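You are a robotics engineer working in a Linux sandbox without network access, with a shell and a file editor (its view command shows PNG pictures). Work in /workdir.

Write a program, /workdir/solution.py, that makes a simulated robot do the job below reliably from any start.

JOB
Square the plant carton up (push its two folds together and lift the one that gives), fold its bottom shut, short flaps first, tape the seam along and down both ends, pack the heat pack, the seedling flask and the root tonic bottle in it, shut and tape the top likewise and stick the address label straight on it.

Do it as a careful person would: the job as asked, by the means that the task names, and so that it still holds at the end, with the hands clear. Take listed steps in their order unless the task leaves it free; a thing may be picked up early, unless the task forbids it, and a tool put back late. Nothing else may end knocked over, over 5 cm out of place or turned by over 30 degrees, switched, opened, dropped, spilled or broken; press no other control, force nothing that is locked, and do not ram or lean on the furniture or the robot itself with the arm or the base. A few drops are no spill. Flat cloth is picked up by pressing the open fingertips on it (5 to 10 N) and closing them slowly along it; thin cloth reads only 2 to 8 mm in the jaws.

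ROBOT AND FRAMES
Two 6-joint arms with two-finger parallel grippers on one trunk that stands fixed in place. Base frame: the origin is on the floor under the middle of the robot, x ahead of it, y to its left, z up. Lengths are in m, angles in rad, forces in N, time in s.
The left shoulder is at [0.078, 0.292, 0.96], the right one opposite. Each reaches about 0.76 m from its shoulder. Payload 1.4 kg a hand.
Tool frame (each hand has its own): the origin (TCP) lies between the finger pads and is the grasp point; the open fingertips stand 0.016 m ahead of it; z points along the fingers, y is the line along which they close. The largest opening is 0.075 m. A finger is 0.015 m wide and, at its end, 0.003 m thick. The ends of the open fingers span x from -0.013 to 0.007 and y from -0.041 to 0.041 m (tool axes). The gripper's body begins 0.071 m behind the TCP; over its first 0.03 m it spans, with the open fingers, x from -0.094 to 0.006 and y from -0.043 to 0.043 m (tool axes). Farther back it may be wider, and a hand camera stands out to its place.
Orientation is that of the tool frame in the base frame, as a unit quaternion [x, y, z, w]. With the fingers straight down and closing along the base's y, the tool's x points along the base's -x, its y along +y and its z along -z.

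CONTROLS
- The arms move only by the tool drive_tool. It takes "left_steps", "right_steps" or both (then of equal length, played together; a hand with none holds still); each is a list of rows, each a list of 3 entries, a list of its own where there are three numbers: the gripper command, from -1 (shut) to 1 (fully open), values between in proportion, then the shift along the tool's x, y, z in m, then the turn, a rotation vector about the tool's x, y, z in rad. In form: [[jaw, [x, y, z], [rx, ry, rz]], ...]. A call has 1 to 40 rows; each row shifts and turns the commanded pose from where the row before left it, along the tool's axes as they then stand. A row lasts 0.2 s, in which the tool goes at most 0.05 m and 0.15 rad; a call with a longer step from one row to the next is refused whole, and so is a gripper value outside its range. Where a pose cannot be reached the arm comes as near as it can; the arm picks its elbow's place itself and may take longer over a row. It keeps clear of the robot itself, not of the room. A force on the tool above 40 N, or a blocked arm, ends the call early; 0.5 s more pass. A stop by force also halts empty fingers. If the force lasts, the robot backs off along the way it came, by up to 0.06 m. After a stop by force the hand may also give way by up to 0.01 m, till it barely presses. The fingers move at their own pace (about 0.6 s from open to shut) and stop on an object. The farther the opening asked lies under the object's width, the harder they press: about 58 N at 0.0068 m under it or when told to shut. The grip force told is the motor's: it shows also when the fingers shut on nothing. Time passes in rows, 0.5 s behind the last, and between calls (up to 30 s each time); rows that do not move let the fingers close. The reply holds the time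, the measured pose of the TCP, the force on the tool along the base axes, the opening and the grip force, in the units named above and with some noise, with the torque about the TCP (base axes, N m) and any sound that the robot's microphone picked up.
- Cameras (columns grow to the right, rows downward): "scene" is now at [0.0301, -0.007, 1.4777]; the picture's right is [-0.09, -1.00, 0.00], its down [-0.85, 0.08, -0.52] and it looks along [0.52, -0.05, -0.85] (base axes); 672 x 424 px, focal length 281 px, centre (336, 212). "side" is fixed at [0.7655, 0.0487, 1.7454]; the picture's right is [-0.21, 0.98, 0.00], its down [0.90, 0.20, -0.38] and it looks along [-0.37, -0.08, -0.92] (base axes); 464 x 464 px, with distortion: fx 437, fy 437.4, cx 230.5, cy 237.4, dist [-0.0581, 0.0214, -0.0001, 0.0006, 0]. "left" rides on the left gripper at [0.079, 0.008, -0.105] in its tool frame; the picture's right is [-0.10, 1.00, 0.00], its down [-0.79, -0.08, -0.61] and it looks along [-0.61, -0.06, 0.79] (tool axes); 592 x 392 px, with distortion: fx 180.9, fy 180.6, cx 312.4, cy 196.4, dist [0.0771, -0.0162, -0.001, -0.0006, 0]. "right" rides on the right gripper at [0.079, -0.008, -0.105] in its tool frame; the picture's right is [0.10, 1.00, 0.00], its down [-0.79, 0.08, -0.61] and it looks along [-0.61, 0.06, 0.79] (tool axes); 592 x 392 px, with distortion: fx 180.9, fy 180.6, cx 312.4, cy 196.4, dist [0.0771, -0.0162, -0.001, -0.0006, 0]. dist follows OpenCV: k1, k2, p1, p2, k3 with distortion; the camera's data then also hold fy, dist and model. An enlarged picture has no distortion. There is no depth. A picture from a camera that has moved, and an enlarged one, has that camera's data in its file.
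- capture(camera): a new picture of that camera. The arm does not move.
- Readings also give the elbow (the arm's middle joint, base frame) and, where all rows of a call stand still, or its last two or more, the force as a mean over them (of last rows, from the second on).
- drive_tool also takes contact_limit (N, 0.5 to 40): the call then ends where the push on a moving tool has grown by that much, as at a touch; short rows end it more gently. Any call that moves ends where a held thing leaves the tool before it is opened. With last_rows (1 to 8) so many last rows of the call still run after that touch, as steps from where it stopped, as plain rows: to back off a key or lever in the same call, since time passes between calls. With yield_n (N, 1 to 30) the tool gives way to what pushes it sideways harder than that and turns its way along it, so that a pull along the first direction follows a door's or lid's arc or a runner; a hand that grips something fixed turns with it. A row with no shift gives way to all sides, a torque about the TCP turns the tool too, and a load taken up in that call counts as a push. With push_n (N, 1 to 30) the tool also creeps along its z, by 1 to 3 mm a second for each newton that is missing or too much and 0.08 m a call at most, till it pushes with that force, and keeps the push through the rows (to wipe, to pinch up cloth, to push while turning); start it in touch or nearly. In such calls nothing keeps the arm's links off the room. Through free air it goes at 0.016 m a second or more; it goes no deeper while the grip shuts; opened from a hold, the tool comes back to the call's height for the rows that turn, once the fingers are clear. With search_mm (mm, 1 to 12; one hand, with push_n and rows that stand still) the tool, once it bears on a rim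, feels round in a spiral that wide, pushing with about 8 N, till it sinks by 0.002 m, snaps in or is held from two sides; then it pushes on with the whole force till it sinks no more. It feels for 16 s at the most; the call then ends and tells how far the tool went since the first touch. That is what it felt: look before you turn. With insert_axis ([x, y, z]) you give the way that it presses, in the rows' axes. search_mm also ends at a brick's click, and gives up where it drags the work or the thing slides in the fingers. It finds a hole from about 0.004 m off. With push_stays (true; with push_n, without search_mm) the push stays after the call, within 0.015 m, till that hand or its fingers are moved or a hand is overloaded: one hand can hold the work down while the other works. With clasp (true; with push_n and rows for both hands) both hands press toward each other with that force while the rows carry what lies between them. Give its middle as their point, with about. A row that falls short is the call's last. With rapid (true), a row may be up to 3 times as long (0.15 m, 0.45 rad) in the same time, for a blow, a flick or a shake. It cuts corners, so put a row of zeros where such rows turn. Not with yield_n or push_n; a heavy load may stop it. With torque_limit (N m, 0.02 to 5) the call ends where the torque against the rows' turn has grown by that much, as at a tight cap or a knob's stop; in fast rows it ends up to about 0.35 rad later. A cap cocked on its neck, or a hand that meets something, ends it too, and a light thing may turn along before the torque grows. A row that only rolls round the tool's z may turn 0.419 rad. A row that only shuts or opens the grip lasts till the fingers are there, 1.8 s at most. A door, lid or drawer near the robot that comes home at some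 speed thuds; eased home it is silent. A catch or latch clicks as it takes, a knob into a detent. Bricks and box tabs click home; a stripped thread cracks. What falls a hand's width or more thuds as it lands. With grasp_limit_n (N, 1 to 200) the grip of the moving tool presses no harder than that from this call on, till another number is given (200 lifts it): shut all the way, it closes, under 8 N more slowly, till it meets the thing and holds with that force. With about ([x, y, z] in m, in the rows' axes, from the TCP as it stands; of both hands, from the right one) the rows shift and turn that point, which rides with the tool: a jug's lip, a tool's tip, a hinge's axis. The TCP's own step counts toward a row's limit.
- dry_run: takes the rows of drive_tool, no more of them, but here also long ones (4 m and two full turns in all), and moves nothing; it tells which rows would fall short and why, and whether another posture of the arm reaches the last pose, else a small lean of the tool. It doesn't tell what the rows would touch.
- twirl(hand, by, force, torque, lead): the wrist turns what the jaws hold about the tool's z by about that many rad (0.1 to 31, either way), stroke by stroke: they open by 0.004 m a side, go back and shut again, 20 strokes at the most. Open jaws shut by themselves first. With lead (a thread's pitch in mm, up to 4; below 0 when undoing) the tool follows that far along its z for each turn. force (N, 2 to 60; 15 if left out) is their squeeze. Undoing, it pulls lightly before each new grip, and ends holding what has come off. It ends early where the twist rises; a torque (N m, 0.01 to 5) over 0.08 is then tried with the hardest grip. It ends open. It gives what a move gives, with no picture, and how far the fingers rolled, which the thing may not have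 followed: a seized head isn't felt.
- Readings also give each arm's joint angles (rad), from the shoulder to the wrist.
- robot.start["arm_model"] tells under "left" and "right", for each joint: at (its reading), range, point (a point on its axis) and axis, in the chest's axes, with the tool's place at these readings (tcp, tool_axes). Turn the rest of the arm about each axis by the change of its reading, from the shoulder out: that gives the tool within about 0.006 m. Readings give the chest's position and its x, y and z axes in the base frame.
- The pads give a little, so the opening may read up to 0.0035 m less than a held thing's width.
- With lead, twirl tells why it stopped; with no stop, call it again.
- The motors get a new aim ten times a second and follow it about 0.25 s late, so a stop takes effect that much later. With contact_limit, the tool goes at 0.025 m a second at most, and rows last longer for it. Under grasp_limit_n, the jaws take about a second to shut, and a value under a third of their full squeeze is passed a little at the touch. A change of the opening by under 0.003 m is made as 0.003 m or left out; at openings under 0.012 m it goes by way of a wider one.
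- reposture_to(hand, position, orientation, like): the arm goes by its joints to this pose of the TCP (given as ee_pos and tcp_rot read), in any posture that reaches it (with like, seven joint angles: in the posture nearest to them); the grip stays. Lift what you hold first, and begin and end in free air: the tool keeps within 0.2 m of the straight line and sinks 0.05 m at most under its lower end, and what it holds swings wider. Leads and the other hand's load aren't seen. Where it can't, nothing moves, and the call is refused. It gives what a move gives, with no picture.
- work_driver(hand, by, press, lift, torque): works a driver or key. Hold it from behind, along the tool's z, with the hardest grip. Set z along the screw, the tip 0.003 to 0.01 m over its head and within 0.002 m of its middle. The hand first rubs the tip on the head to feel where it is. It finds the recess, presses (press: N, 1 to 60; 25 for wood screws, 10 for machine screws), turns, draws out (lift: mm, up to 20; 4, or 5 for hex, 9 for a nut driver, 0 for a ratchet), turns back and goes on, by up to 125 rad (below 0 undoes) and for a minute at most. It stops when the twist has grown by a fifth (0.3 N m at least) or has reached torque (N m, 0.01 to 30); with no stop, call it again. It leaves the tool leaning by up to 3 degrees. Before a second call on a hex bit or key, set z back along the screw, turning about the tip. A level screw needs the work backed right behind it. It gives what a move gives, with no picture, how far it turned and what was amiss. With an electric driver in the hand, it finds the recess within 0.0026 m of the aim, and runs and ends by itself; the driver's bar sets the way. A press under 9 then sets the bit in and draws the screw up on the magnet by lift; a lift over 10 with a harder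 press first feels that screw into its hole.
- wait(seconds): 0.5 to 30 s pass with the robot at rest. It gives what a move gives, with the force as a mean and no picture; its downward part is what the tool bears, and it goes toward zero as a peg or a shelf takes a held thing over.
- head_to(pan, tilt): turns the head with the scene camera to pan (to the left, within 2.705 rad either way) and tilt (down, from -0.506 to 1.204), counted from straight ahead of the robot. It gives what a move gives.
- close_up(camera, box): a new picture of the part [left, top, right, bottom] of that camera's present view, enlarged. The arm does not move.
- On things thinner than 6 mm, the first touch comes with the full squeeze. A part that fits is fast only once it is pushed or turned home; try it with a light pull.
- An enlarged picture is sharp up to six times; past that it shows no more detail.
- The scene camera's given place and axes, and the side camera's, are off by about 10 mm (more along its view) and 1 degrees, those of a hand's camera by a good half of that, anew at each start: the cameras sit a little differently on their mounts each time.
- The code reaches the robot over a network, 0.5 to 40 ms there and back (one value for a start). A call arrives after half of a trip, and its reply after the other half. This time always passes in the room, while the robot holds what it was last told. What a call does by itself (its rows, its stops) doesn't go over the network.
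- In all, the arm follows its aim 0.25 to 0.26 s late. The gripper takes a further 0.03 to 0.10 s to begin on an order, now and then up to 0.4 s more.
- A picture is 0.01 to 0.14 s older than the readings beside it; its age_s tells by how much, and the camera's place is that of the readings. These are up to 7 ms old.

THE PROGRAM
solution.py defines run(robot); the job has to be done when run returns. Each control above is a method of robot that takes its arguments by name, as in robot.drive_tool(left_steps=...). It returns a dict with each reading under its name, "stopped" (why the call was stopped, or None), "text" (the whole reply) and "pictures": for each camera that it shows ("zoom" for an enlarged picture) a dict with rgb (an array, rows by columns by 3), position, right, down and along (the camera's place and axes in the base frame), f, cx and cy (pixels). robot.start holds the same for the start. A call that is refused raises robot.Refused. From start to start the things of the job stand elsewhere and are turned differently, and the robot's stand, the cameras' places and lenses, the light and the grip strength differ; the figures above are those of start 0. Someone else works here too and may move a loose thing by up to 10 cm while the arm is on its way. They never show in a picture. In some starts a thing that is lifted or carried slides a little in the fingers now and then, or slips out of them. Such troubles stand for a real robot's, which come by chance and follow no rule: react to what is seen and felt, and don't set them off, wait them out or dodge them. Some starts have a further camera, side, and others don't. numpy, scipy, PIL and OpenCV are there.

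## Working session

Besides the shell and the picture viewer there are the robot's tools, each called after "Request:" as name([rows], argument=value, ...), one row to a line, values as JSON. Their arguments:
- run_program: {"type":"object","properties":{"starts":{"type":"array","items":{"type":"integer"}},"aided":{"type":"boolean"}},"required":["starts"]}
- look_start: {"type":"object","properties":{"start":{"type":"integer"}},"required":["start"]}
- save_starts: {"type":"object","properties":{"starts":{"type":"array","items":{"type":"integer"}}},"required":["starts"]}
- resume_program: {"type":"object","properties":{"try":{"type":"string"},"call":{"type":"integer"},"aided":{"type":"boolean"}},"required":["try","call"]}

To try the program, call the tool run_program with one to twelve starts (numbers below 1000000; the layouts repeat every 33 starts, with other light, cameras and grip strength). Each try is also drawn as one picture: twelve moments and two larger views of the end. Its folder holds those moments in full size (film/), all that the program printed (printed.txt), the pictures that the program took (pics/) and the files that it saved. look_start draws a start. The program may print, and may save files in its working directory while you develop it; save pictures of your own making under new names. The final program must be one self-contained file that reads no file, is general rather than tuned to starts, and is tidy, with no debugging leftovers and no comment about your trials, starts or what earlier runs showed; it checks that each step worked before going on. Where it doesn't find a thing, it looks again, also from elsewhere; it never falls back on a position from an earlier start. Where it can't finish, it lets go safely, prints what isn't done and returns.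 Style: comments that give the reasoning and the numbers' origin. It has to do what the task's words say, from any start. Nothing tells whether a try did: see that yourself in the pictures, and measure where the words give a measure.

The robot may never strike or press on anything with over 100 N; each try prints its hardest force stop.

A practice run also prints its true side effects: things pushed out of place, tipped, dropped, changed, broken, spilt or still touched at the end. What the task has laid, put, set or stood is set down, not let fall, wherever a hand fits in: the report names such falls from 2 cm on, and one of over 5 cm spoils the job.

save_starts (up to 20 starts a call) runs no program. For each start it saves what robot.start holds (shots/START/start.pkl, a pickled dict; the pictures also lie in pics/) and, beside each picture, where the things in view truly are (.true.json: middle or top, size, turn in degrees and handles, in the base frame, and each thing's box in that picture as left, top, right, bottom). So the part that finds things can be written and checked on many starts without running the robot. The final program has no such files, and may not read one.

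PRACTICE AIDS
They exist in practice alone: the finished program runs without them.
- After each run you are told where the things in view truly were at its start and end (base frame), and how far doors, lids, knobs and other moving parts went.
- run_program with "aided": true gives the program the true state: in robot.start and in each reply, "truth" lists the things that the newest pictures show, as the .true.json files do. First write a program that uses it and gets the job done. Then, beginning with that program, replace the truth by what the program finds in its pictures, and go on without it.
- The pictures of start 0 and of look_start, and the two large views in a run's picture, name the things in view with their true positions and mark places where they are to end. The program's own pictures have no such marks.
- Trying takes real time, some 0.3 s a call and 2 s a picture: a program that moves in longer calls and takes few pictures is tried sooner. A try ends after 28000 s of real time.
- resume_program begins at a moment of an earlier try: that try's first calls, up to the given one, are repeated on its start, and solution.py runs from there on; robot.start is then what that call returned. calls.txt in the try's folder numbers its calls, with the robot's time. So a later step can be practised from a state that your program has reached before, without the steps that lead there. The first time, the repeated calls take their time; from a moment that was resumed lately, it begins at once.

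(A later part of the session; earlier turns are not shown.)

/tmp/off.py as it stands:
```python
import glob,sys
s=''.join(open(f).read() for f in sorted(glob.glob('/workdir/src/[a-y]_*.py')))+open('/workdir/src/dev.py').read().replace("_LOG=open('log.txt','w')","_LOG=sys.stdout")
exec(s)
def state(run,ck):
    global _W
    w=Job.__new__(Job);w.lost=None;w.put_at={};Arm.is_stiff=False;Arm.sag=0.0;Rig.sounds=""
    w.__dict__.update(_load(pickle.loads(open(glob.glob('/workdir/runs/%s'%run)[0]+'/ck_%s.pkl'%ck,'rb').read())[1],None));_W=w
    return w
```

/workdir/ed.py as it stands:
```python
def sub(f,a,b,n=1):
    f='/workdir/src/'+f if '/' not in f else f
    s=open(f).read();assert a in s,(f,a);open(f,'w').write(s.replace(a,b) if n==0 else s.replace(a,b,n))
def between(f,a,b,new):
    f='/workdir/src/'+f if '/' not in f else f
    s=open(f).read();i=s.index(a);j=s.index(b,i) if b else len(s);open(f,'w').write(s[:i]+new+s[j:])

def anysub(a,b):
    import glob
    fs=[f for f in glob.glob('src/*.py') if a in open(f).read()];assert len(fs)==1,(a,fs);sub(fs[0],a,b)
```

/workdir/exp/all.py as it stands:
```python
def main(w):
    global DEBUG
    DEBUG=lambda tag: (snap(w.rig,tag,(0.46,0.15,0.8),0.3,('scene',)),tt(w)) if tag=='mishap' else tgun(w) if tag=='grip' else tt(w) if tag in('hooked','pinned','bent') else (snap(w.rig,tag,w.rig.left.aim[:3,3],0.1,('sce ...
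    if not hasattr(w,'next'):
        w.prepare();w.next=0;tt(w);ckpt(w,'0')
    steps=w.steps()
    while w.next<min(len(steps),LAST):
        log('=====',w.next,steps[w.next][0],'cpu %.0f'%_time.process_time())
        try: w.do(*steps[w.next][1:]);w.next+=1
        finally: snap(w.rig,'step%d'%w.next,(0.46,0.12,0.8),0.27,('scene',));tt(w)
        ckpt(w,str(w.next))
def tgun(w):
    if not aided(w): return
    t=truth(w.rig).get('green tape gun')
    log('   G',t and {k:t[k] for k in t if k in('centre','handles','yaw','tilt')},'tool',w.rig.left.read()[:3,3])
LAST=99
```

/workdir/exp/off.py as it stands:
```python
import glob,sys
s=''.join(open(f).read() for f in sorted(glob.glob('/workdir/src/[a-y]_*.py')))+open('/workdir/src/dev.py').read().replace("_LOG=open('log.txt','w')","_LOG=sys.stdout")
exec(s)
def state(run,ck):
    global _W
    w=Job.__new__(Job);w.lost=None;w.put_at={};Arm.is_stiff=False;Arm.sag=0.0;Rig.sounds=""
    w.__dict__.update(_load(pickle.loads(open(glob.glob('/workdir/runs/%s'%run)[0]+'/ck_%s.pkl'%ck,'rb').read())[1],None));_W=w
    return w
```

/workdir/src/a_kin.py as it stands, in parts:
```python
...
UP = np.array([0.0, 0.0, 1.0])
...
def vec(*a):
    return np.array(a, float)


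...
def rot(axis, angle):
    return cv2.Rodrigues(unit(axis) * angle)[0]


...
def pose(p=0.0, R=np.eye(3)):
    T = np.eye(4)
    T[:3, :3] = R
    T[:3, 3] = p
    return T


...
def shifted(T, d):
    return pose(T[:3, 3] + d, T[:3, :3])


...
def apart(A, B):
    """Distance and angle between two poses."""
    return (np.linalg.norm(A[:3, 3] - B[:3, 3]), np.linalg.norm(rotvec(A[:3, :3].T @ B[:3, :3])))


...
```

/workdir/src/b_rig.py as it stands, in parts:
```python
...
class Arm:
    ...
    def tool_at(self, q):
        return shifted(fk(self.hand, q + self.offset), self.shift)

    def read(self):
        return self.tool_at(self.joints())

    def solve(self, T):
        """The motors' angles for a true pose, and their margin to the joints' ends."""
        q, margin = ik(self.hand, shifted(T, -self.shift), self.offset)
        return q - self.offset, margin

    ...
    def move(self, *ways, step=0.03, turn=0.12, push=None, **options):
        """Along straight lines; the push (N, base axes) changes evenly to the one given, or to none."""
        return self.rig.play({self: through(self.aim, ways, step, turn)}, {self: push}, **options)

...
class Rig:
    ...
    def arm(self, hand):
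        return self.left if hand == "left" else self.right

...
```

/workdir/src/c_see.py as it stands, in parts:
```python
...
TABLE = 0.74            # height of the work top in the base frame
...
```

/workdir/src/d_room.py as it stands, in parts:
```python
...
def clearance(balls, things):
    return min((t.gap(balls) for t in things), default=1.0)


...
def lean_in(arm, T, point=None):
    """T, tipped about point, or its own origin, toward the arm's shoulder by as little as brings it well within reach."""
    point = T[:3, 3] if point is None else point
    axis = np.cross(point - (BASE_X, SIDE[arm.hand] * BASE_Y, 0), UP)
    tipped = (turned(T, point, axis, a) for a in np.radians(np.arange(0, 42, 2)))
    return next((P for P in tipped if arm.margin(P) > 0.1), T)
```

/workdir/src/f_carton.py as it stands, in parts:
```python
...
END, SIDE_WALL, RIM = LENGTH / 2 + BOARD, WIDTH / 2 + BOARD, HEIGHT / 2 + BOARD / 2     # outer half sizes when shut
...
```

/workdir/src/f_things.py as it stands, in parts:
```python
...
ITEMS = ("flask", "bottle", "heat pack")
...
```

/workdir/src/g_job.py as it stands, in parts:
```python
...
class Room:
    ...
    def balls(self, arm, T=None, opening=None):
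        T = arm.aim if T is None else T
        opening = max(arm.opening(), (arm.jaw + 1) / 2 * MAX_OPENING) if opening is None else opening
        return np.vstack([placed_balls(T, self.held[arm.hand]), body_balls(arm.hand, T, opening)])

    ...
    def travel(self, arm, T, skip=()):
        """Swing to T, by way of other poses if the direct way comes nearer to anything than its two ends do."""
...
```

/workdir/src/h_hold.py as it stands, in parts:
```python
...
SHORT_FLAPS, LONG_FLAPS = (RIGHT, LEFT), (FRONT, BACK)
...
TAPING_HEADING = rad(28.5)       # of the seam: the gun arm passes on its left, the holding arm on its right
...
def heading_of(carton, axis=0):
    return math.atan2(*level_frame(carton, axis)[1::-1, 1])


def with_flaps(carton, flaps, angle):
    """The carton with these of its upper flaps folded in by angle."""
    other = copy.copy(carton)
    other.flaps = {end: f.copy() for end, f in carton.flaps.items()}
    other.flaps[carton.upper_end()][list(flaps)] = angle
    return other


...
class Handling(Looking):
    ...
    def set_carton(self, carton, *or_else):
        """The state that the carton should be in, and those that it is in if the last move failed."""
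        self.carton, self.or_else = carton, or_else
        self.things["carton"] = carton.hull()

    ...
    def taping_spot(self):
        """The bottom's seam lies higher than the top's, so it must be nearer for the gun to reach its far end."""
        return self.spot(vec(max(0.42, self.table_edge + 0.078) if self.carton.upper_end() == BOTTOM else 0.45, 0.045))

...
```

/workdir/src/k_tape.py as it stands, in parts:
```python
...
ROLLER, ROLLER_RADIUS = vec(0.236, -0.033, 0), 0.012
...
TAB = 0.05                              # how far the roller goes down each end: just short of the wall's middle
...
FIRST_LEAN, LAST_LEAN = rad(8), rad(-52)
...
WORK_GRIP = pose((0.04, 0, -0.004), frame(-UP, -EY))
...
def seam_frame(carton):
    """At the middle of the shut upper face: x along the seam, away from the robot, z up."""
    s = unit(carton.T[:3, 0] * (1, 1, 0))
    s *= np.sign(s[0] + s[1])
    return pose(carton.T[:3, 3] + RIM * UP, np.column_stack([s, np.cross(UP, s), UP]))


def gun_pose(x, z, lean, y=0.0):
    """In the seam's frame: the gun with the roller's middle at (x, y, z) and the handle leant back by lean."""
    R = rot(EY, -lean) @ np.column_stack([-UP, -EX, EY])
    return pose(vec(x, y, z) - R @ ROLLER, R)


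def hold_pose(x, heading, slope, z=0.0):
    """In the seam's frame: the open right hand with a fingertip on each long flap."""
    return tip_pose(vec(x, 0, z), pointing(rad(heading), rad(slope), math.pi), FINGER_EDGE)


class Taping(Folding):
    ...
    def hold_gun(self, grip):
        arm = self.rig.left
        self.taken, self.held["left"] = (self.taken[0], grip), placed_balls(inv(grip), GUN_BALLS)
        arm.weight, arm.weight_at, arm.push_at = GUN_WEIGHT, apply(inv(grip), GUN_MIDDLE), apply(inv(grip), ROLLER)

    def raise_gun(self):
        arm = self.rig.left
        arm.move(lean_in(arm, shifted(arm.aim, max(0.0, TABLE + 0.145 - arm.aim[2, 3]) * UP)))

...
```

```bash
cd /workdir && cat src/a_kin.py src/head.txt; grep -n "raise_gun" src/*.py
```

```text
import copy
import math
import re
from functools import partial
from itertools import product

import numpy as np
import cv2
from scipy.spatial.transform import Rotation

# ------------------------------------------------------------------ geometry

UP = np.array([0.0, 0.0, 1.0])
EX = np.array([1.0, 0.0, 0.0])
EY = np.array([0.0, 1.0, 0.0])
rad = math.radians


def vec(*a):
    return np.array(a, float)


def unit(v):
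    v = np.asarray(v, float)
    return v / np.linalg.norm(v)


def rot(axis, angle):
    return cv2.Rodrigues(unit(axis) * angle)[0]


def rotvec(R):
    return Rotation.from_matrix(R).as_rotvec()


def wrap(a):
    return (a + math.pi) % (2 * math.pi) - math.pi


def pose(p=0.0, R=np.eye(3)):
    T = np.eye(4)
    T[:3, :3] = R
    T[:3, 3] = p
    return T


def inv(T):
    return pose(-T[:3, :3].T @ T[:3, 3], T[:3, :3].T)


def apply(T, p):
    return np.asarray(p, float) @ T[:3, :3].T + T[:3, 3]


def shifted(T, d):
    return pose(T[:3, 3] + d, T[:3, :3])


def turned(T, point, axis, angle):
    """T turned about the line through point along axis."""
    R = rot(axis, angle)
    return pose(point + R @ (T[:3, 3] - point), R @ T[:3, :3])


def frame(z, y):
    """Tool axes with the fingers along z, closing as nearly as may be along y."""
    z = unit(z)
    y = unit(y - z * np.dot(y, z))
    return np.column_stack([np.cross(y, z), y, z])


def blend(A, B, s):
    R = A[:3, :3] @ cv2.Rodrigues(rotvec(A[:3, :3].T @ B[:3, :3]) * s)[0]
    return pose(A[:3, 3] + s * (B[:3, 3] - A[:3, 3]), R)


def apart(A, B):
    """Distance and angle between two poses."""
    return (np.linalg.norm(A[:3, 3] - B[:3, 3]), np.linalg.norm(rotvec(A[:3, :3].T @ B[:3, :3])))


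# ---------------------------------------------------------------- kinematics
# Link lengths and joint ranges are those of robot.start["arm_model"], turned to the zero posture.
# Joints are kept here in one sense for both arms: yaw (to the left), shoulder, elbow, wrist pitch,
# wrist yaw and roll.

SIDE = {"left": 1.0, "right": -1.0}
BASE_X, BASE_Y, SHOULDER_R, SHOULDER_Z = 0.06, 0.30, 0.02, 0.96
UPPER, FORE, FORE_BEND = 0.264, math.hypot(0.245, 0.06), math.atan2(0.06, 0.245)
WRIST, HAND_Z, HAND_X = 0.074, 0.1663, 0.044
Q_LOW = vec(-2.58, -1.536, 0.035, -1.536, -1.536, -2.059)
Q_HIGH = vec(2.58, 2.059, 3.054, 1.536, 1.536, 2.059)
TOOL_AT_ZERO = np.array([[0, 0, 1], [0, 1, 0], [-1, 0, 0]], float)


def chain(hand, q):
    """Tool pose, and a point and an axis of each joint."""
    R1 = rot(UP, q[0])
    side = R1[:, 1]
    base = vec(BASE_X, SIDE[hand] * BASE_Y, SHOULDER_Z)
    shoulder = base + SHOULDER_R * R1[:, 0]
    elbow = shoulder + UPPER * (R1 @ vec(math.sin(q[1]), 0, math.cos(q[1])))
    a = q[1] + q[2] - FORE_BEND
    pitch_joint = elbow + FORE * (R1 @ vec(math.sin(a), 0, math.cos(a)))
    R4 = R1 @ rot(EY, q[1] + q[2] + q[3] - math.pi / 2)
    wrist = pitch_joint + WRIST * R4[:, 0]
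    R6 = R4 @ rot(UP, q[4]) @ rot(EX, q[5]) @ TOOL_AT_ZERO
    T = pose(wrist + HAND_Z * R6[:, 2] + HAND_X * R6[:, 0], R6)
    return (T, np.array([base, shoulder, elbow, pitch_joint, wrist, wrist]),
            np.array([UP, side, side, side, R4[:, 2], R6[:, 2]]))


def fk(hand, q):
    return chain(hand, q)[0]


def ik(hand, T, offset=0.0):
    """Joints for a tool pose (elbow up), and by how many rad they keep off their ends (< 0: out of reach)."""
    w = T[:3, 3] - HAND_Z * T[:3, 2] - HAND_X * T[:3, 0] - (BASE_X, SIDE[hand] * BASE_Y, SHOULDER_Z)
    yaw = math.atan2(w[1], w[0])
    c, s = math.cos(yaw), math.sin(yaw)
    M = np.array([[c, s, 0], [-s, c, 0], [0, 0, 1]]) @ T[:3, :3] @ TOOL_AT_ZERO.T
    pitch = math.atan2(-M[2, 0], M[0, 0])
    r = math.hypot(w[0], w[1]) - SHOULDER_R - WRIST * math.cos(pitch)
    z = w[2] + WRIST * math.sin(pitch)
    d = math.hypot(r, z)
    bend = math.acos(min(1.0, max(-1.0, (d * d - UPPER ** 2 - FORE ** 2) / (2 * UPPER * FORE))))
    q2 = math.atan2(r, z) - math.atan2(FORE * math.sin(bend), UPPER + FORE * math.cos(bend))
    q3 = bend + FORE_BEND
    q = vec(yaw, q2, q3, wrap(pitch - q2 - q3 + math.pi / 2), math.asin(min(1.0, max(-1.0, M[1, 0]))),
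            math.atan2(-M[1, 2], M[1, 1]))
    margin = min((q - offset - Q_LOW).min(), (Q_HIGH - q + offset).min())
    # A stretched elbow is stiff to steer, so the last centimetres of reach count as a joint's end too.
    return q, min(margin, (UPPER + FORE - 0.004 - d) * 10)

"""Square a flat carton up, tape its bottom, pack it, tape its top and stick the label on.

The program keeps a model of the table: the carton with its walls and flaps, the three items, the tape gun
and the label feeder, each found by fitting its shape to the pictures. Every move is planned against that
model, and the model is checked by a new look before a hand closes in and after every step. A step that has
not worked is begun again from what is then seen; Job.steps, at the end, lists the steps and their checks.

Three things shape the way it works:
- The arms are soft and their readings are off. So they are calibrated against the flat carton first, and
  a push is made by commanding the joints beyond their aim by what they will give.
- Folded card springs back. So each crease is bent past its place and held there until it has set.
- The carton is light and slides. So one hand holds it while the other works on it.

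Poses are 4 x 4 matrices in the base frame, lengths are in m, angles in rad and forces in N. The robot's sizes
come from its description and its arm model; those of the things were measured in enlarged pictures, and
stiffnesses and forces were reckoned from the arms' readings.
"""

src/k_tape.py:68:    def raise_gun(self):
src/k_tape.py:103:            self.raise_gun()
src/x_job.py:129:        self.raise_gun()
```

```bash
cd /workdir && cat > /tmp/sw.py <<'E'
exec(open('/workdir/exp/off.py').read())
import time
def note(*a): pass
for run in ['165_start%d'%s for s in (297,298,299,300,301,302,303,304,305,306,325)]+['163_start%d'%s for s in (286,287,288,289,290,291)]:
    out=[]
    for h in (0.145,0.18,0.21):
        try: w=state(run,7)
        except Exception as e: print(run,e);break
        rig=w.rig;arm=rig.left;paths=[]
        def play(p,*a,**k):
            for ar,way in p.items(): ar.aim=way[-1];ar.told=way[-1];paths.append(way)
        rig.play=play
        arm.opening=lambda:0.022;rig.right.opening=lambda:0.075
        C=w.carton
        G=w.places['gun'];arm.aim=shifted(G@WORK_GRIP,0.05*UP);arm.jaw=-1;arm.load='gun';w.taken=(G,WORK_GRIP);w.things.pop('gun');w.hold_gun(WORK_GRIP)
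        sp=w.taping_spot()
        Tn=pose((*sp[:2],C.T[2,3]),rot(UP,TAPING_HEADING-heading_of(C))@C.T[:3,:3])
        C2=copy.copy(C);C2.T=Tn;w.set_carton(with_flaps(C2,LONG_FLAPS,math.pi/2));w.seam=seam_frame(w.carton)
        rig.right.aim=rig.right.told=w.seam@hold_pose(0.05,73,22)
        T0=arm.aim;arm.aim=lean_in(arm,shifted(arm.aim,(TABLE+h-arm.aim[2,3])*UP));lean=apart(T0,arm.aim)[1]
        try: w.travel(arm,w.seam@gun_pose(-END-ROLLER_RADIUS-0.02,-TAB,FIRST_LEAN,0.04)@WORK_GRIP)
        except Mishap as e: out.append('fail');continue
        it=[w.things[n] for n in ITEMS]
        g=min(clearance(w.balls(arm,P),it) for P in paths[-1])
        gd=min(clearance(w.balls(arm,arm.tool_at(arm.solve(P)[0]+vec(0,0,0,0.3,0,0))),it) for P in paths[-1])
        out.append('lean %.2f n%d gap %.3f droop %.3f'%(lean,len(paths[-1]),g,gd))
    print(run[4:],' | '.join(out))
E
python3 /tmp/sw.py 2>&1 | tail -20
```

```text
start297 lean 0.00 n44 gap 0.061 droop 0.078 | lean 0.00 n44 gap 0.089 droop 0.108 | lean 0.00 n44 gap 0.113 droop 0.134
start298 lean 0.00 n44 gap 0.053 droop 0.076 | lean 0.00 n44 gap 0.081 droop 0.105 | lean 0.00 n44 gap 0.105 droop 0.130
start299 lean 0.00 n46 gap 0.055 droop 0.083 | lean 0.00 n46 gap 0.084 droop 0.112 | lean 0.00 n46 gap 0.109 droop 0.137
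start300 lean 0.00 n45 gap 0.054 droop 0.077 | lean 0.00 n45 gap 0.081 droop 0.106 | lean 0.00 n45 gap 0.104 droop 0.131
start301 lean 0.00 n44 gap 0.058 droop 0.080 | lean 0.00 n44 gap 0.088 droop 0.110 | lean 0.00 n44 gap 0.115 droop 0.135
start302 lean 0.00 n45 gap 0.068 droop 0.083 | lean 0.00 n45 gap 0.099 droop 0.115 | lean 0.07 n44 gap 0.121 droop 0.135
start303 lean 0.03 n44 gap 0.068 droop 0.075 | lean 0.10 n43 gap 0.095 droop 0.101 | lean 0.14 n43 gap 0.121 droop 0.126
start304 lean 0.00 n45 gap 0.056 droop 0.077 | lean 0.00 n45 gap 0.084 droop 0.106 | lean 0.00 n45 gap 0.108 droop 0.132
start305 lean 0.00 n45 gap 0.064 droop 0.083 | lean 0.00 n45 gap 0.094 droop 0.116 | lean 0.00 n45 gap 0.121 droop 0.144
start306 lean 0.00 n45 gap 0.064 droop 0.084 | lean 0.00 n45 gap 0.094 droop 0.117 | lean 0.03 n45 gap 0.118 droop 0.141
start325 lean 0.00 n43 gap 0.065 droop 0.080 | lean 0.00 n43 gap 0.094 droop 0.113 | lean 0.00 n43 gap 0.120 droop 0.140
start286 lean 0.00 n45 gap 0.041 droop 0.070 | lean 0.00 n45 gap 0.067 droop 0.098 | lean 0.00 n45 gap 0.089 droop 0.121
start287 lean 0.00 n45 gap 0.056 droop 0.078 | lean 0.00 n45 gap 0.084 droop 0.107 | lean 0.00 n45 gap 0.107 droop 0.132
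start288 lean 0.00 n45 gap 0.057 droop 0.077 | lean 0.00 n45 gap 0.084 droop 0.106 | lean 0.00 n45 gap 0.108 droop 0.131
start289 lean 0.00 n44 gap 0.049 droop 0.074 | lean 0.00 n44 gap 0.075 droop 0.102 | lean 0.00 n44 gap 0.097 droop 0.127
start290 lean 0.00 n45 gap 0.068 droop 0.082 | lean 0.00 n45 gap 0.098 droop 0.116 | lean 0.03 n44 gap 0.123 droop 0.141
start291 lean 0.00 n44 gap 0.054 droop 0.076 | lean 0.00 n44 gap 0.082 droop 0.105 | lean 0.00 n44 gap 0.106 droop 0.131
```

```bash
cd /workdir && python3 - <<'E'
exec(open('ed.py').read())
sub('k_tape.py','''    def raise_gun(self):
        arm = self.rig.left
        arm.move(lean_in(arm, shifted(arm.aim, max(0.0, TABLE + 0.145 - arm.aim[2, 3]) * UP)))''','''    def raise_gun(self):
        """Well above the standing items, for in a swing the soft wrist lets the gun's head trail by up to 0.1 m."""
        arm = self.rig.left
        arm.move(lean_in(arm, shifted(arm.aim, max(0.0, TABLE + 0.2 - arm.aim[2, 3]) * UP)))''')
E
./md 165 306 7 1 ""
```

```text
resume try runs/165_start306 call 399
```

Request:
resume_program(try="runs/165_start306", call=399)

```text
start 306: the program ran to its end; ended at 895 s after 178 calls; force stops 0; side effects: none; picture: runs/166_start306/film.png
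truly, at the start (base frame, m): heat pack middle [0.669, 0.316, 0.751], turned 94.0 degrees; plant carton inside top [0.473, 0.146, 0.818], turned -100.0 degrees; seedling flask middle [0.428, 0.324, 0.779], turned -92.0 degrees; root tonic bottle middle [0.517, 0.32, 0.781], turned -118.0 degrees; address label middle [0.461, -0.188, 0.815], turned -124.0 degrees; plant carton back bottom flap middle [0.403, 0.007, 0.751], turned to 0.0 degrees (shut 90.0, open 0.0); plant carton left bottom flap middle [0.44, 0.188, 0.748], turned to 0.0 degrees (shut 90.0, open 0.0); plant carton front bottom flap middle [0.43, 0.154, 0.742], turned to 0.0 degrees (shut 90.0, open 0.0); plant carton back wall middle [0.495, -0.01, 0.751], turned to 178.0 degrees (shut 90.0, open 0.0); plant carton left wall middle [0.529, 0.172, 0.748], turned to 2.0 degrees (shut 90.0, open 0.0); label feeder middle [0.482, -0.202, 0.777], turned -124.0 degrees; green tape gun middle [0.52, 0.478, 0.769], turned -2.0 degrees; plant carton back top flap middle [0.587, -0.027, 0.751], turned to 0.0 degrees (shut 90.0, open 0.0); plant carton left top flap middle [0.617, 0.155, 0.748], turned to 0.0 degrees (shut 90.0, open 0.0); plant carton front top flap middle [0.614, 0.12, 0.742], turned to 0.0 degrees (shut 90.0, open 0.0)
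truly, at the end (base frame, m): plant carton middle [0.394, 0.102, 0.871], turned -148.0 degrees; heat pack middle [0.556, 0.493, 0.751], turned -159.0 degrees; plant carton inside top [0.435, 0.037, 0.921], turned -148.0 degrees; seedling flask middle [0.337, 0.494, 0.779], turned -50.0 degrees; root tonic bottle middle [0.421, 0.494, 0.781], turned -95.0 degrees; address label middle [0.461, -0.188, 0.815], turned -124.0 degrees; green tape gun middle [0.246, 0.727, 0.769], turned -17.0 degrees; parts block middle [0.408, -0.72, 0.748], turned -90.0 degrees; level float middle [0.408, -0.763, 0.789], turned -90.0 degrees; pot deck middle [0.518, -0.495, 0.754], turned -2.0 degrees; level tube middle [0.408, -0.812, 0.78], turned -90.0 degrees
truly, parts that move: plant carton back bottom flap turns from 90 (shut) to 0 (open) degrees: 0 at the start, -19.5 to 90.4 on the way, 90.3 at the end; plant carton left bottom flap turns from 90 (shut) to 0 (open) degrees: 0 at the start, 0 to 151.9 on the way, 90.8 at the end; plant carton front bottom flap turns from 90 (shut) to 0 (open) degrees: 0 at the start, -1.5 to 90.4 on the way, 90.4 at the end; plant carton back wall turns from 90 (shut) to 0 (open) degrees: 178 at the start, 45 to 178 on the way, 87.6 at the end; plant carton left wall turns from 90 (shut) to 0 (open) degrees: 2 at the start, 2 to 135 on the way, 92.4 at the end; plant carton back top flap turns from 90 (shut) to 0 (open) degrees: 0 at the start, 0 to 4.1 on the way, 1.3 at the end; plant carton left top flap turns from 90 (shut) to 0 (open) degrees: 0 at the start, 0 to 0 on the way, -0 at the end; plant carton front top flap turns from 90 (shut) to 0 (open) degrees: 0 at the start, -2.8 to 1.8 on the way, 0.9 at the end
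```

```bash
cd /workdir && cp -r src src_old23 && ./final final_v3.py && ./mk exp/all.py
```

```text
final_v3.py 3142 lines; longest 150
```

Request:
run_program(starts=[307,308,309,310,311,312,313,314,315,316,317,318])

```text
start 307: the program ran to its end; ended at 733 s after 496 calls; force stops 0; side effects: mo carton back bottom is still touched; picture: runs/167_start307/film.png
truly, at the start (base frame, m): heat pack middle [0.618, 0.335, 0.751], turned -30.0 degrees; plant carton inside top [0.417, 0.129, 0.818], turned -89.0 degrees; seedling flask middle [0.364, 0.305, 0.779], turned 88.0 degrees; root tonic bottle middle [0.471, 0.365, 0.781], turned -93.0 degrees; address label middle [0.493, -0.239, 0.815], turned -84.0 degrees; plant carton back bottom flap middle [0.376, -0.022, 0.751], turned to 0.0 degrees (shut 90.0, open 0.0); plant carton left bottom flap middle [0.376, 0.163, 0.748], turned to 0.0 degrees (shut 90.0, open 0.0); plant carton back wall middle [0.47, -0.02, 0.751], turned to 178.0 degrees (shut 90.0, open 0.0); plant carton front bottom flap middle [0.373, 0.128, 0.742], turned to 0.0 degrees (shut 90.0, open 0.0); plant carton left wall middle [0.466, 0.165, 0.748], turned to 2.0 degrees (shut 90.0, open 0.0); plant carton back top flap middle [0.564, -0.018, 0.751], turned to 0.0 degrees (shut 90.0, open 0.0); label feeder middle [0.519, -0.236, 0.777], turned -84.0 degrees; plant carton left top flap middle [0.556, 0.167, 0.748], turned to 0.0 degrees (shut 90.0, open 0.0); plant carton front top flap middle [0.561, 0.132, 0.742], turned to 0.0 degrees (shut 90.0, open 0.0); green tape gun middle [0.531, 0.478, 0.769], turned 0.0 degrees
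truly, at the end (base frame, m): plant carton middle [0.312, 0.03, 0.871], turned -98.0 degrees; heat pack middle [0.557, 0.495, 0.751], turned 22.0 degrees; plant carton inside top [0.387, 0.019, 0.922], turned -98.0 degrees; seedling flask middle [0.414, 0.492, 0.779], turned 115.0 degrees; root tonic bottle middle [0.336, 0.493, 0.781], turned -66.0 degrees; address label middle [0.493, -0.239, 0.815], turned -84.0 degrees; plant carton right bottom flap middle [0.376, -0.062, 0.946], turned to 54.6 degrees (shut 90.0, open 0.0); plant carton back bottom flap middle [0.461, 0.006, 0.966], turned to 2.5 degrees (shut 90.0, open 0.0); plant carton right wall middle [0.372, -0.093, 0.872], turned to 89.0 degrees (shut 90.0, open 0.0); plant carton back wall middle [0.463, 0.006, 0.873], turned to 91.0 degrees (shut 90.0, open 0.0); plant carton front bottom flap middle [0.31, 0.03, 0.965], turned to -0.8 degrees (shut 90.0, open 0.0); plant carton left bottom flap middle [0.398, 0.098, 0.946], turned to 54.2 degrees (shut 90.0, open 0.0); plant carton right top flap middle [0.372, -0.094, 0.782], turned to -1.4 degrees (shut 90.0, open 0.0); plant carton back top flap middle [0.462, 0.006, 0.779], turned to 3.9 degrees (shut 90.0, open 0.0); plant carton left wall middle [0.403, 0.128, 0.872], turned to 89.0 degrees (shut 90.0, open 0.0); label feeder middle [0.519, -0.236, 0.777], turned -84.0 degrees
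truly, parts that move: plant carton back bottom flap turns from 90 (shut) to 0 (open) degrees: 0 at the start, -23.9 to 4.7 on the way, 2.5 at the end; plant carton left bottom flap turns from 90 (shut) to 0 (open) degrees: 0 at the start, 0 to 102.7 on the way, 54.2 at the end; plant carton back wall turns from 90 (shut) to 0 (open) degrees: 178 at the start, 45 to 178 on the way, 91 at the end; plant carton front bottom flap turns from 90 (shut) to 0 (open) degrees: 0 at the start, -4.8 to 0.2 on the way, -0.8 at the end; plant carton left wall turns from 90 (shut) to 0 (open) degrees: 2 at the start, 2 to 135 on the way, 89 at the end; plant carton back top flap turns from 90 (shut) to 0 (open) degrees: 0 at the start, 0 to 4.2 on the way, 3.9 at the end; plant carton left top flap turns from 90 (shut) to 0 (open) degrees: 0 at the start, 0 to 1.4 on the way, 1.4 at the end; plant carton front top flap turns from 90 (shut) to 0 (open) degrees: 0 at the start, -11.2 to 4.4 on the way, 4.4 at the end
EXC <run_path>.Mishap: stopped in row 6 (right hand): the held thing left the tool; the commanded pose i

start 308: the program ran to its end; ended at 674 s after 479 calls; force stops 0; side effects: mo carton back bottom is still touched; picture: runs/167_start308/film.png
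truly, at the start (base frame, m): heat pack middle [0.628, 0.355, 0.751], turned -3.0 degrees; plant carton inside top [0.476, 0.17, 0.818], turned -90.0 degrees; seedling flask middle [0.397, 0.357, 0.779], turned -26.0 degrees; root tonic bottle middle [0.544, 0.311, 0.781], turned -164.0 degrees; address label middle [0.563, -0.21, 0.815], turned -90.0 degrees; plant carton back bottom flap middle [0.432, 0.02, 0.751], turned to 0.0 degrees (shut 90.0, open 0.0); plant carton left bottom flap middle [0.436, 0.205, 0.748], turned to 0.0 degrees (shut 90.0, open 0.0); plant carton front bottom flap middle [0.432, 0.17, 0.742], turned to 0.0 degrees (shut 90.0, open 0.0); plant carton back wall middle [0.526, 0.02, 0.751], turned to 178.0 degrees (shut 90.0, open 0.0); plant carton left wall middle [0.526, 0.205, 0.748], turned to 2.0 degrees (shut 90.0, open 0.0); plant carton back top flap middle [0.62, 0.02, 0.751], turned to 0.0 degrees (shut 90.0, open 0.0); label feeder middle [0.589, -0.21, 0.777], turned -90.0 degrees; plant carton left top flap middle [0.616, 0.205, 0.748], turned to 0.0 degrees (shut 90.0, open 0.0); green tape gun middle [0.557, 0.479, 0.769], turned 2.0 degrees; plant carton front top flap middle [0.62, 0.17, 0.742], turned to 0.0 degrees (shut 90.0, open 0.0)
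truly, at the end (base frame, m): plant carton middle [0.364, -0.031, 0.871], turned -83.0 degrees; heat pack middle [0.548, 0.492, 0.751], turned 22.0 degrees; plant carton inside top [0.44, -0.022, 0.921], turned -83.0 degrees; seedling flask middle [0.393, 0.493, 0.779], turned -2.0 degrees; root tonic bottle middle [0.469, 0.431, 0.781], turned -146.0 degrees; address label middle [0.563, -0.21, 0.815], turned -90.0 degrees; plant carton left bottom flap middle [0.431, 0.052, 0.923], turned to 90.8 degrees (shut 90.0, open 0.0); plant carton back bottom flap middle [0.51, -0.012, 0.965], turned to 9.2 degrees (shut 90.0, open 0.0); plant carton left wall middle [0.426, 0.09, 0.871], turned to 90.4 degrees (shut 90.0, open 0.0); plant carton back wall middle [0.516, -0.011, 0.872], turned to 89.6 degrees (shut 90.0, open 0.0); plant carton front bottom flap middle [0.363, -0.032, 0.965], turned to -1.1 degrees (shut 90.0, open 0.0); plant carton right bottom flap middle [0.449, -0.097, 0.936], turned to 70.3 degrees (shut 90.0, open 0.0); plant carton left top flap middle [0.426, 0.09, 0.782], turned to 0.1 degrees (shut 90.0, open 0.0); plant carton back top flap middle [0.515, -0.012, 0.778], turned to 1.4 degrees (shut 90.0, open 0.0); plant carton right wall middle [0.454, -0.132, 0.871], turned to 90.4 degrees (shut 90.0, open 0.0); plant carton front top flap middle [0.367, -0.031, 0.778], turned to 5.5 degrees (shut 90.0, open 0.0)
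truly, parts that move: plant carton back bottom flap turns from 90 (shut) to 0 (open) degrees: 0 at the start, -21.1 to 17.7 on the way, 9.2 at the end; plant carton left bottom flap turns from 90 (shut) to 0 (open) degrees: 0 at the start, 0 to 155.5 on the way, 90.8 at the end; plant carton front bottom flap turns from 90 (shut) to 0 (open) degrees: 0 at the start, -1.4 to 0.2 on the way, -1.1 at the end; plant carton back wall turns from 90 (shut) to 0 (open) degrees: 178 at the start, 45 to 178 on the way, 89.6 at the end; plant carton left wall turns from 90 (shut) to 0 (open) degrees: 2 at the start, 2 to 135 on the way, 90.4 at the end; plant carton back top flap turns from 90 (shut) to 0 (open) degrees: 0 at the start, -0.4 to 2.8 on the way, 1.4 at the end; plant carton left top flap turns from 90 (shut) to 0 (open) degrees: 0 at the start, 0 to 0.2 on the way, 0.1 at the end; plant carton front top flap turns from 90 (shut) to 0 (open) degrees: 0 at the start, -4.4 to 15.7 on the way, 5.5 at the end
EXC <run_path>.Mishap: stopped in row 10 (left hand): the held thing left the tool; the commanded pose i

start 309: the program ran to its end; ended at 916 s after 540 calls; force stops 0; side effects: mo gun on the floor; picture: runs/167_start309/film.png
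truly, at the start (base frame, m): plant carton middle [0.47, 0.02, 0.742], turned -82.0 degrees; heat pack middle [0.687, 0.204, 0.751], turned 0.0 degrees; plant carton inside top [0.421, 0.013, 0.818], turned -82.0 degrees; seedling flask middle [0.551, 0.207, 0.779], turned 179.0 degrees; root tonic bottle middle [0.665, 0.104, 0.781], turned -103.0 degrees; address label middle [0.44, -0.321, 0.815], turned -109.0 degrees; plant carton back bottom flap middle [0.398, -0.142, 0.751], turned to 0.0 degrees (shut 90.0, open 0.0); plant carton front bottom flap middle [0.377, 0.007, 0.742], turned to 0.0 degrees (shut 90.0, open 0.0); plant carton left bottom flap middle [0.376, 0.042, 0.748], turned to 0.0 degrees (shut 90.0, open 0.0); plant carton back wall middle [0.491, -0.129, 0.751], turned to 178.0 degrees (shut 90.0, open 0.0); plant carton left wall middle [0.466, 0.054, 0.748], turned to 2.0 degrees (shut 90.0, open 0.0); label feeder middle [0.464, -0.33, 0.777], turned -109.0 degrees; plant carton back top flap middle [0.584, -0.116, 0.751], turned to 0.0 degrees (shut 90.0, open 0.0); plant carton front top flap middle [0.563, 0.032, 0.742], turned to 0.0 degrees (shut 90.0, open 0.0); plant carton left top flap middle [0.555, 0.067, 0.748], turned to 0.0 degrees (shut 90.0, open 0.0); green tape gun middle [0.573, 0.32, 0.769], turned 0.0 degrees
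truly, at the end (base frame, m): plant carton middle [0.391, 0.11, 0.871], turned -152.0 degrees; heat pack middle [0.547, 0.261, 0.751], turned -8.0 degrees; plant carton inside top [0.427, 0.042, 0.921], turned -152.0 degrees; seedling flask middle [0.389, 0.34, 0.779], turned -172.0 degrees; root tonic bottle middle [0.449, 0.339, 0.781], turned -77.0 degrees; address label middle [0.44, -0.321, 0.815], turned -109.0 degrees; label feeder middle [0.464, -0.33, 0.777], turned -109.0 degrees; pot deck middle [0.568, -0.645, 0.754], turned -2.0 degrees
truly, parts that move: plant carton back bottom flap turns from 90 (shut) to 0 (open) degrees: 0 at the start, -22.5 to 71.4 on the way, 40.2 at the end; plant carton front bottom flap turns from 90 (shut) to 0 (open) degrees: 0 at the start, -1.4 to 71.8 on the way, 40.6 at the end; plant carton left bottom flap turns from 90 (shut) to 0 (open) degrees: 0 at the start, 0 to 154.3 on the way, 91.6 at the end; plant carton back wall turns from 90 (shut) to 0 (open) degrees: 178 at the start, 45 to 178 on the way, 92.3 at the end; plant carton left wall turns from 90 (shut) to 0 (open) degrees: 2 at the start, 2 to 135 on the way, 87.7 at the end; plant carton back top flap turns from 90 (shut) to 0 (open) degrees: 0 at the start, 0 to 1.9 on the way, 0.7 at the end; plant carton front top flap turns from 90 (shut) to 0 (open) degrees: 0 at the start, -1.5 to 1.7 on the way, 1 at the end; plant carton left top flap turns from 90 (shut) to 0 (open) degrees: 0 at the start, 0 to 0 on the way, 0 at the end
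EXC <run_path>.Mishap: the gun is not to be seen

start 310: the program ran to its end; ended at 1353 s after 833 calls; force stops 0; side effects: none; picture: runs/167_start310/film.png
truly, at the start (base frame, m): plant carton middle [0.489, 0.051, 0.742], turned -90.0 degrees; heat pack middle [0.659, 0.208, 0.751], turned -18.0 degrees; plant carton inside top [0.439, 0.051, 0.818], turned -90.0 degrees; seedling flask middle [0.41, 0.212, 0.779], turned -101.0 degrees; root tonic bottle middle [0.545, 0.219, 0.781], turned -82.0 degrees; address label middle [0.452, -0.314, 0.815], turned -116.0 degrees; plant carton back bottom flap middle [0.395, -0.099, 0.751], turned to 0.0 degrees (shut 90.0, open 0.0); plant carton left bottom flap middle [0.399, 0.086, 0.748], turned to 0.0 degrees (shut 90.0, open 0.0); plant carton front bottom flap middle [0.395, 0.051, 0.742], turned to 0.0 degrees (shut 90.0, open 0.0); plant carton left wall middle [0.489, 0.086, 0.748], turned to 2.0 degrees (shut 90.0, open 0.0); plant carton back wall middle [0.489, -0.099, 0.751], turned to 178.0 degrees (shut 90.0, open 0.0); plant carton left top flap middle [0.579, 0.086, 0.748], turned to 0.0 degrees (shut 90.0, open 0.0); green tape gun middle [0.606, 0.329, 0.769], turned 2.0 degrees; plant carton back top flap middle [0.582, -0.099, 0.751], turned to 0.0 degrees (shut 90.0, open 0.0); plant carton front top flap middle [0.583, 0.051, 0.742], turned to 0.0 degrees (shut 90.0, open 0.0); label feeder middle [0.476, -0.326, 0.777], turned -116.0 degrees
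truly, at the end (base frame, m): plant carton middle [0.491, -0.023, 0.797], turned -152.0 degrees; heat pack middle [0.39, 0.036, 0.758], turned -153.0 degrees; plant carton inside top [0.454, 0.045, 0.748], turned -152.0 degrees; root tonic bottle middle [0.445, 0.092, 0.784], turned -123.0 degrees; address label middle [0.434, 0.079, 0.855], turned -61.0 degrees; label feeder middle [0.476, -0.326, 0.777], turned -116.0 degrees; pot deck middle [0.568, -0.645, 0.754], turned -2.0 degrees
truly, parts that move: plant carton back bottom flap turns from 90 (shut) to 0 (open) degrees: 0 at the start, -20.2 to 90.3 on the way, 90 at the end; plant carton left bottom flap turns from 90 (shut) to 0 (open) degrees: 0 at the start, 0 to 152.4 on the way, 89.7 at the end; plant carton front bottom flap turns from 90 (shut) to 0 (open) degrees: 0 at the start, -0.7 to 90.4 on the way, 90 at the end; plant carton left wall turns from 90 (shut) to 0 (open) degrees: 2 at the start, 2 to 135 on the way, 91.8 at the end; plant carton back wall turns from 90 (shut) to 0 (open) degrees: 178 at the start, 45 to 178 on the way, 88.2 at the end; plant carton left top flap turns from 90 (shut) to 0 (open) degrees: 0 at the start, -0.2 to 156.8 on the way, 94.4 at the end; plant carton back top flap turns from 90 (shut) to 0 (open) degrees: 0 at the start, -1.2 to 90.5 on the way, 90.4 at the end; plant carton front top flap turns from 90 (shut) to 0 (open) degrees: 0 at the start, -2 to 90.4 on the way, 90.3 at the end

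start 311: the program ran to its end; ended at 1324 s after 813 calls; force stops 0; side effects: none; picture: runs/167_start311/film.png
truly, at the start (base frame, m): heat pack middle [0.667, 0.394, 0.751], turned -163.0 degrees; plant carton inside top [0.419, 0.204, 0.818], turned -88.0 degrees; seedling flask middle [0.381, 0.397, 0.779], turned 99.0 degrees; root tonic bottle middle [0.457, 0.39, 0.781], turned 67.0 degrees; address label middle [0.653, -0.191, 0.815], turned -94.0 degrees; plant carton left bottom flap middle [0.377, 0.238, 0.748], turned to 0.0 degrees (shut 90.0, open 0.0); plant carton back bottom flap middle [0.379, 0.053, 0.751], turned to 0.0 degrees (shut 90.0, open 0.0); plant carton front bottom flap middle [0.375, 0.203, 0.742], turned to 0.0 degrees (shut 90.0, open 0.0); plant carton left wall middle [0.467, 0.24, 0.748], turned to 2.0 degrees (shut 90.0, open 0.0); plant carton back wall middle [0.473, 0.056, 0.751], turned to 178.0 degrees (shut 90.0, open 0.0); plant carton left top flap middle [0.557, 0.243, 0.748], turned to 0.0 degrees (shut 90.0, open 0.0); plant carton front top flap middle [0.562, 0.208, 0.742], turned to 0.0 degrees (shut 90.0, open 0.0); plant carton back top flap middle [0.567, 0.058, 0.751], turned to 0.0 degrees (shut 90.0, open 0.0); green tape gun middle [0.552, 0.526, 0.769], turned 1.0 degrees
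truly, at the end (base frame, m): plant carton middle [0.49, -0.015, 0.797], turned -150.0 degrees; heat pack middle [0.387, 0.04, 0.758], turned 29.0 degrees; plant carton inside top [0.452, 0.052, 0.748], turned -150.0 degrees; seedling flask middle [0.472, 0.029, 0.783], turned -103.0 degrees; root tonic bottle middle [0.446, 0.094, 0.784], turned -65.0 degrees; address label middle [0.438, 0.085, 0.855], turned -61.0 degrees; level float middle [0.458, -0.713, 0.789], turned -90.0 degrees; parts block middle [0.458, -0.67, 0.748], turned -90.0 degrees; level tube middle [0.458, -0.762, 0.78], turned -90.0 degrees; green tape gun middle [0.547, 0.522, 0.769], turned 1.0 degrees; pot deck middle [0.568, -0.445, 0.754], turned -2.0 degrees
truly, parts that move: plant carton left bottom flap turns from 90 (shut) to 0 (open) degrees: 0 at the start, 0 to 152.1 on the way, 89.7 at the end; plant carton back bottom flap turns from 90 (shut) to 0 (open) degrees: 0 at the start, -16 to 90.4 on the way, 90 at the end; plant carton front bottom flap turns from 90 (shut) to 0 (open) degrees: 0 at the start, -1.1 to 90.4 on the way, 90 at the end; plant carton left wall turns from 90 (shut) to 0 (open) degrees: 2 at the start, 2 to 135 on the way, 90.9 at the end; plant carton back wall turns from 90 (shut) to 0 (open) degrees: 178 at the start, 45 to 178 on the way, 89.1 at the end; plant carton left top flap turns from 90 (shut) to 0 (open) degrees: 0 at the start, -0.7 to 157 on the way, 94.3 at the end; plant carton front top flap turns from 90 (shut) to 0 (open) degrees: 0 at the start, -2.1 to 90.6 on the way, 90.5 at the end; plant carton back top flap turns from 90 (shut) to 0 (open) degrees: 0 at the start, -1 to 90.5 on the way, 90.5 at the end

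start 312: the program ran to its end; ended at 1324 s after 831 calls; force stops 0; side effects: none; picture: runs/167_start312/film.png
truly, at the start (base frame, m): heat pack middle [0.628, 0.305, 0.751], turned -3.0 degrees; plant carton inside top [0.476, 0.12, 0.818], turned -90.0 degrees; seedling flask middle [0.382, 0.297, 0.779], turned 171.0 degrees; root tonic bottle middle [0.531, 0.261, 0.781], turned -18.0 degrees; address label middle [0.563, -0.26, 0.815], turned -90.0 degrees; plant carton back bottom flap middle [0.432, -0.03, 0.751], turned to 0.0 degrees (shut 90.0, open 0.0); plant carton left bottom flap middle [0.436, 0.155, 0.748], turned to 0.0 degrees (shut 90.0, open 0.0); plant carton front bottom flap middle [0.432, 0.12, 0.742], turned to 0.0 degrees (shut 90.0, open 0.0); plant carton left wall middle [0.526, 0.155, 0.748], turned to 2.0 degrees (shut 90.0, open 0.0); plant carton back wall middle [0.526, -0.03, 0.751], turned to 178.0 degrees (shut 90.0, open 0.0); green tape gun middle [0.557, 0.429, 0.769], turned 2.0 degrees; plant carton left top flap middle [0.616, 0.155, 0.748], turned to 0.0 degrees (shut 90.0, open 0.0); plant carton front top flap middle [0.62, 0.12, 0.742], turned to 0.0 degrees (shut 90.0, open 0.0); plant carton back top flap middle [0.62, -0.03, 0.751], turned to 0.0 degrees (shut 90.0, open 0.0)
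truly, at the end (base frame, m): plant carton middle [0.496, -0.028, 0.797], turned -148.0 degrees; heat pack middle [0.394, 0.023, 0.758], turned -151.0 degrees; plant carton inside top [0.456, 0.038, 0.748], turned -148.0 degrees; seedling flask middle [0.48, 0.01, 0.783], turned -44.0 degrees; root tonic bottle middle [0.453, 0.081, 0.784], turned -141.0 degrees; address label middle [0.444, 0.068, 0.855], turned -59.0 degrees; parts block middle [0.458, -0.77, 0.748], turned -90.0 degrees; level float middle [0.458, -0.813, 0.789], turned -90.0 degrees; pot deck middle [0.568, -0.545, 0.754], turned -2.0 degrees; green tape gun middle [0.549, 0.428, 0.769], turned 2.0 degrees; level tube middle [0.458, -0.862, 0.78], turned -90.0 degrees
truly, parts that move: plant carton back bottom flap turns from 90 (shut) to 0 (open) degrees: 0 at the start, -19.8 to 90.3 on the way, 90 at the end; plant carton left bottom flap turns from 90 (shut) to 0 (open) degrees: 0 at the start, 0 to 153.9 on the way, 89.7 at the end; plant carton front bottom flap turns from 90 (shut) to 0 (open) degrees: 0 at the start, -1.1 to 90.3 on the way, 90 at the end; plant carton left wall turns from 90 (shut) to 0 (open) degrees: 2 at the start, 2 to 135 on the way, 91.3 at the end; plant carton back wall turns from 90 (shut) to 0 (open) degrees: 178 at the start, 45 to 178 on the way, 88.7 at the end; plant carton left top flap turns from 90 (shut) to 0 (open) degrees: 0 at the start, 0 to 158.1 on the way, 93 at the end; plant carton front top flap turns from 90 (shut) to 0 (open) degrees: 0 at the start, -2.6 to 90.5 on the way, 90.4 at the end; plant carton back top flap turns from 90 (shut) to 0 (open) degrees: 0 at the start, -1.7 to 90.5 on the way, 90.4 at the end

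start 313: the program ran to its end; ended at 1291 s after 791 calls; force stops 0; side effects: none; picture: runs/167_start313/film.png
truly, at the start (base frame, m): heat pack middle [0.571, 0.357, 0.751], turned -161.0 degrees; plant carton inside top [0.358, 0.151, 0.818], turned -95.0 degrees; seedling flask middle [0.329, 0.319, 0.779], turned -82.0 degrees; root tonic bottle middle [0.602, 0.172, 0.781], turned -155.0 degrees; address label middle [0.463, -0.21, 0.815], turned -90.0 degrees; plant carton back bottom flap middle [0.301, 0.006, 0.751], turned to 0.0 degrees (shut 90.0, open 0.0); plant carton left bottom flap middle [0.321, 0.19, 0.748], turned to 0.0 degrees (shut 90.0, open 0.0); plant carton back wall middle [0.395, -0.002, 0.751], turned to 178.0 degrees (shut 90.0, open 0.0); plant carton front bottom flap middle [0.314, 0.155, 0.742], turned to 0.0 degrees (shut 90.0, open 0.0); plant carton left wall middle [0.41, 0.182, 0.748], turned to 2.0 degrees (shut 90.0, open 0.0); plant carton back top flap middle [0.488, -0.01, 0.751], turned to 0.0 degrees (shut 90.0, open 0.0); plant carton left top flap middle [0.5, 0.174, 0.748], turned to 0.0 degrees (shut 90.0, open 0.0); label feeder middle [0.489, -0.21, 0.777], turned -90.0 degrees; plant carton front top flap middle [0.501, 0.139, 0.742], turned to 0.0 degrees (shut 90.0, open 0.0); green tape gun middle [0.457, 0.479, 0.769], turned 2.0 degrees
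truly, at the end (base frame, m): plant carton middle [0.462, -0.031, 0.797], turned -145.0 degrees; heat pack middle [0.353, 0.016, 0.758], turned 37.0 degrees; plant carton inside top [0.418, 0.032, 0.748], turned -145.0 degrees; seedling flask middle [0.446, 0.005, 0.783], turned 79.0 degrees; root tonic bottle middle [0.409, 0.071, 0.784], turned 127.0 degrees; address label middle [0.4, 0.067, 0.855], turned -55.0 degrees; parts block middle [0.358, -0.72, 0.748], turned -90.0 degrees; level float middle [0.358, -0.763, 0.789], turned -90.0 degrees; green tape gun middle [0.445, 0.473, 0.769], turned 3.0 degrees; pot deck middle [0.468, -0.495, 0.754], turned -2.0 degrees; watering trough middle [0.538, -0.74, 0.771], turned -90.0 degrees
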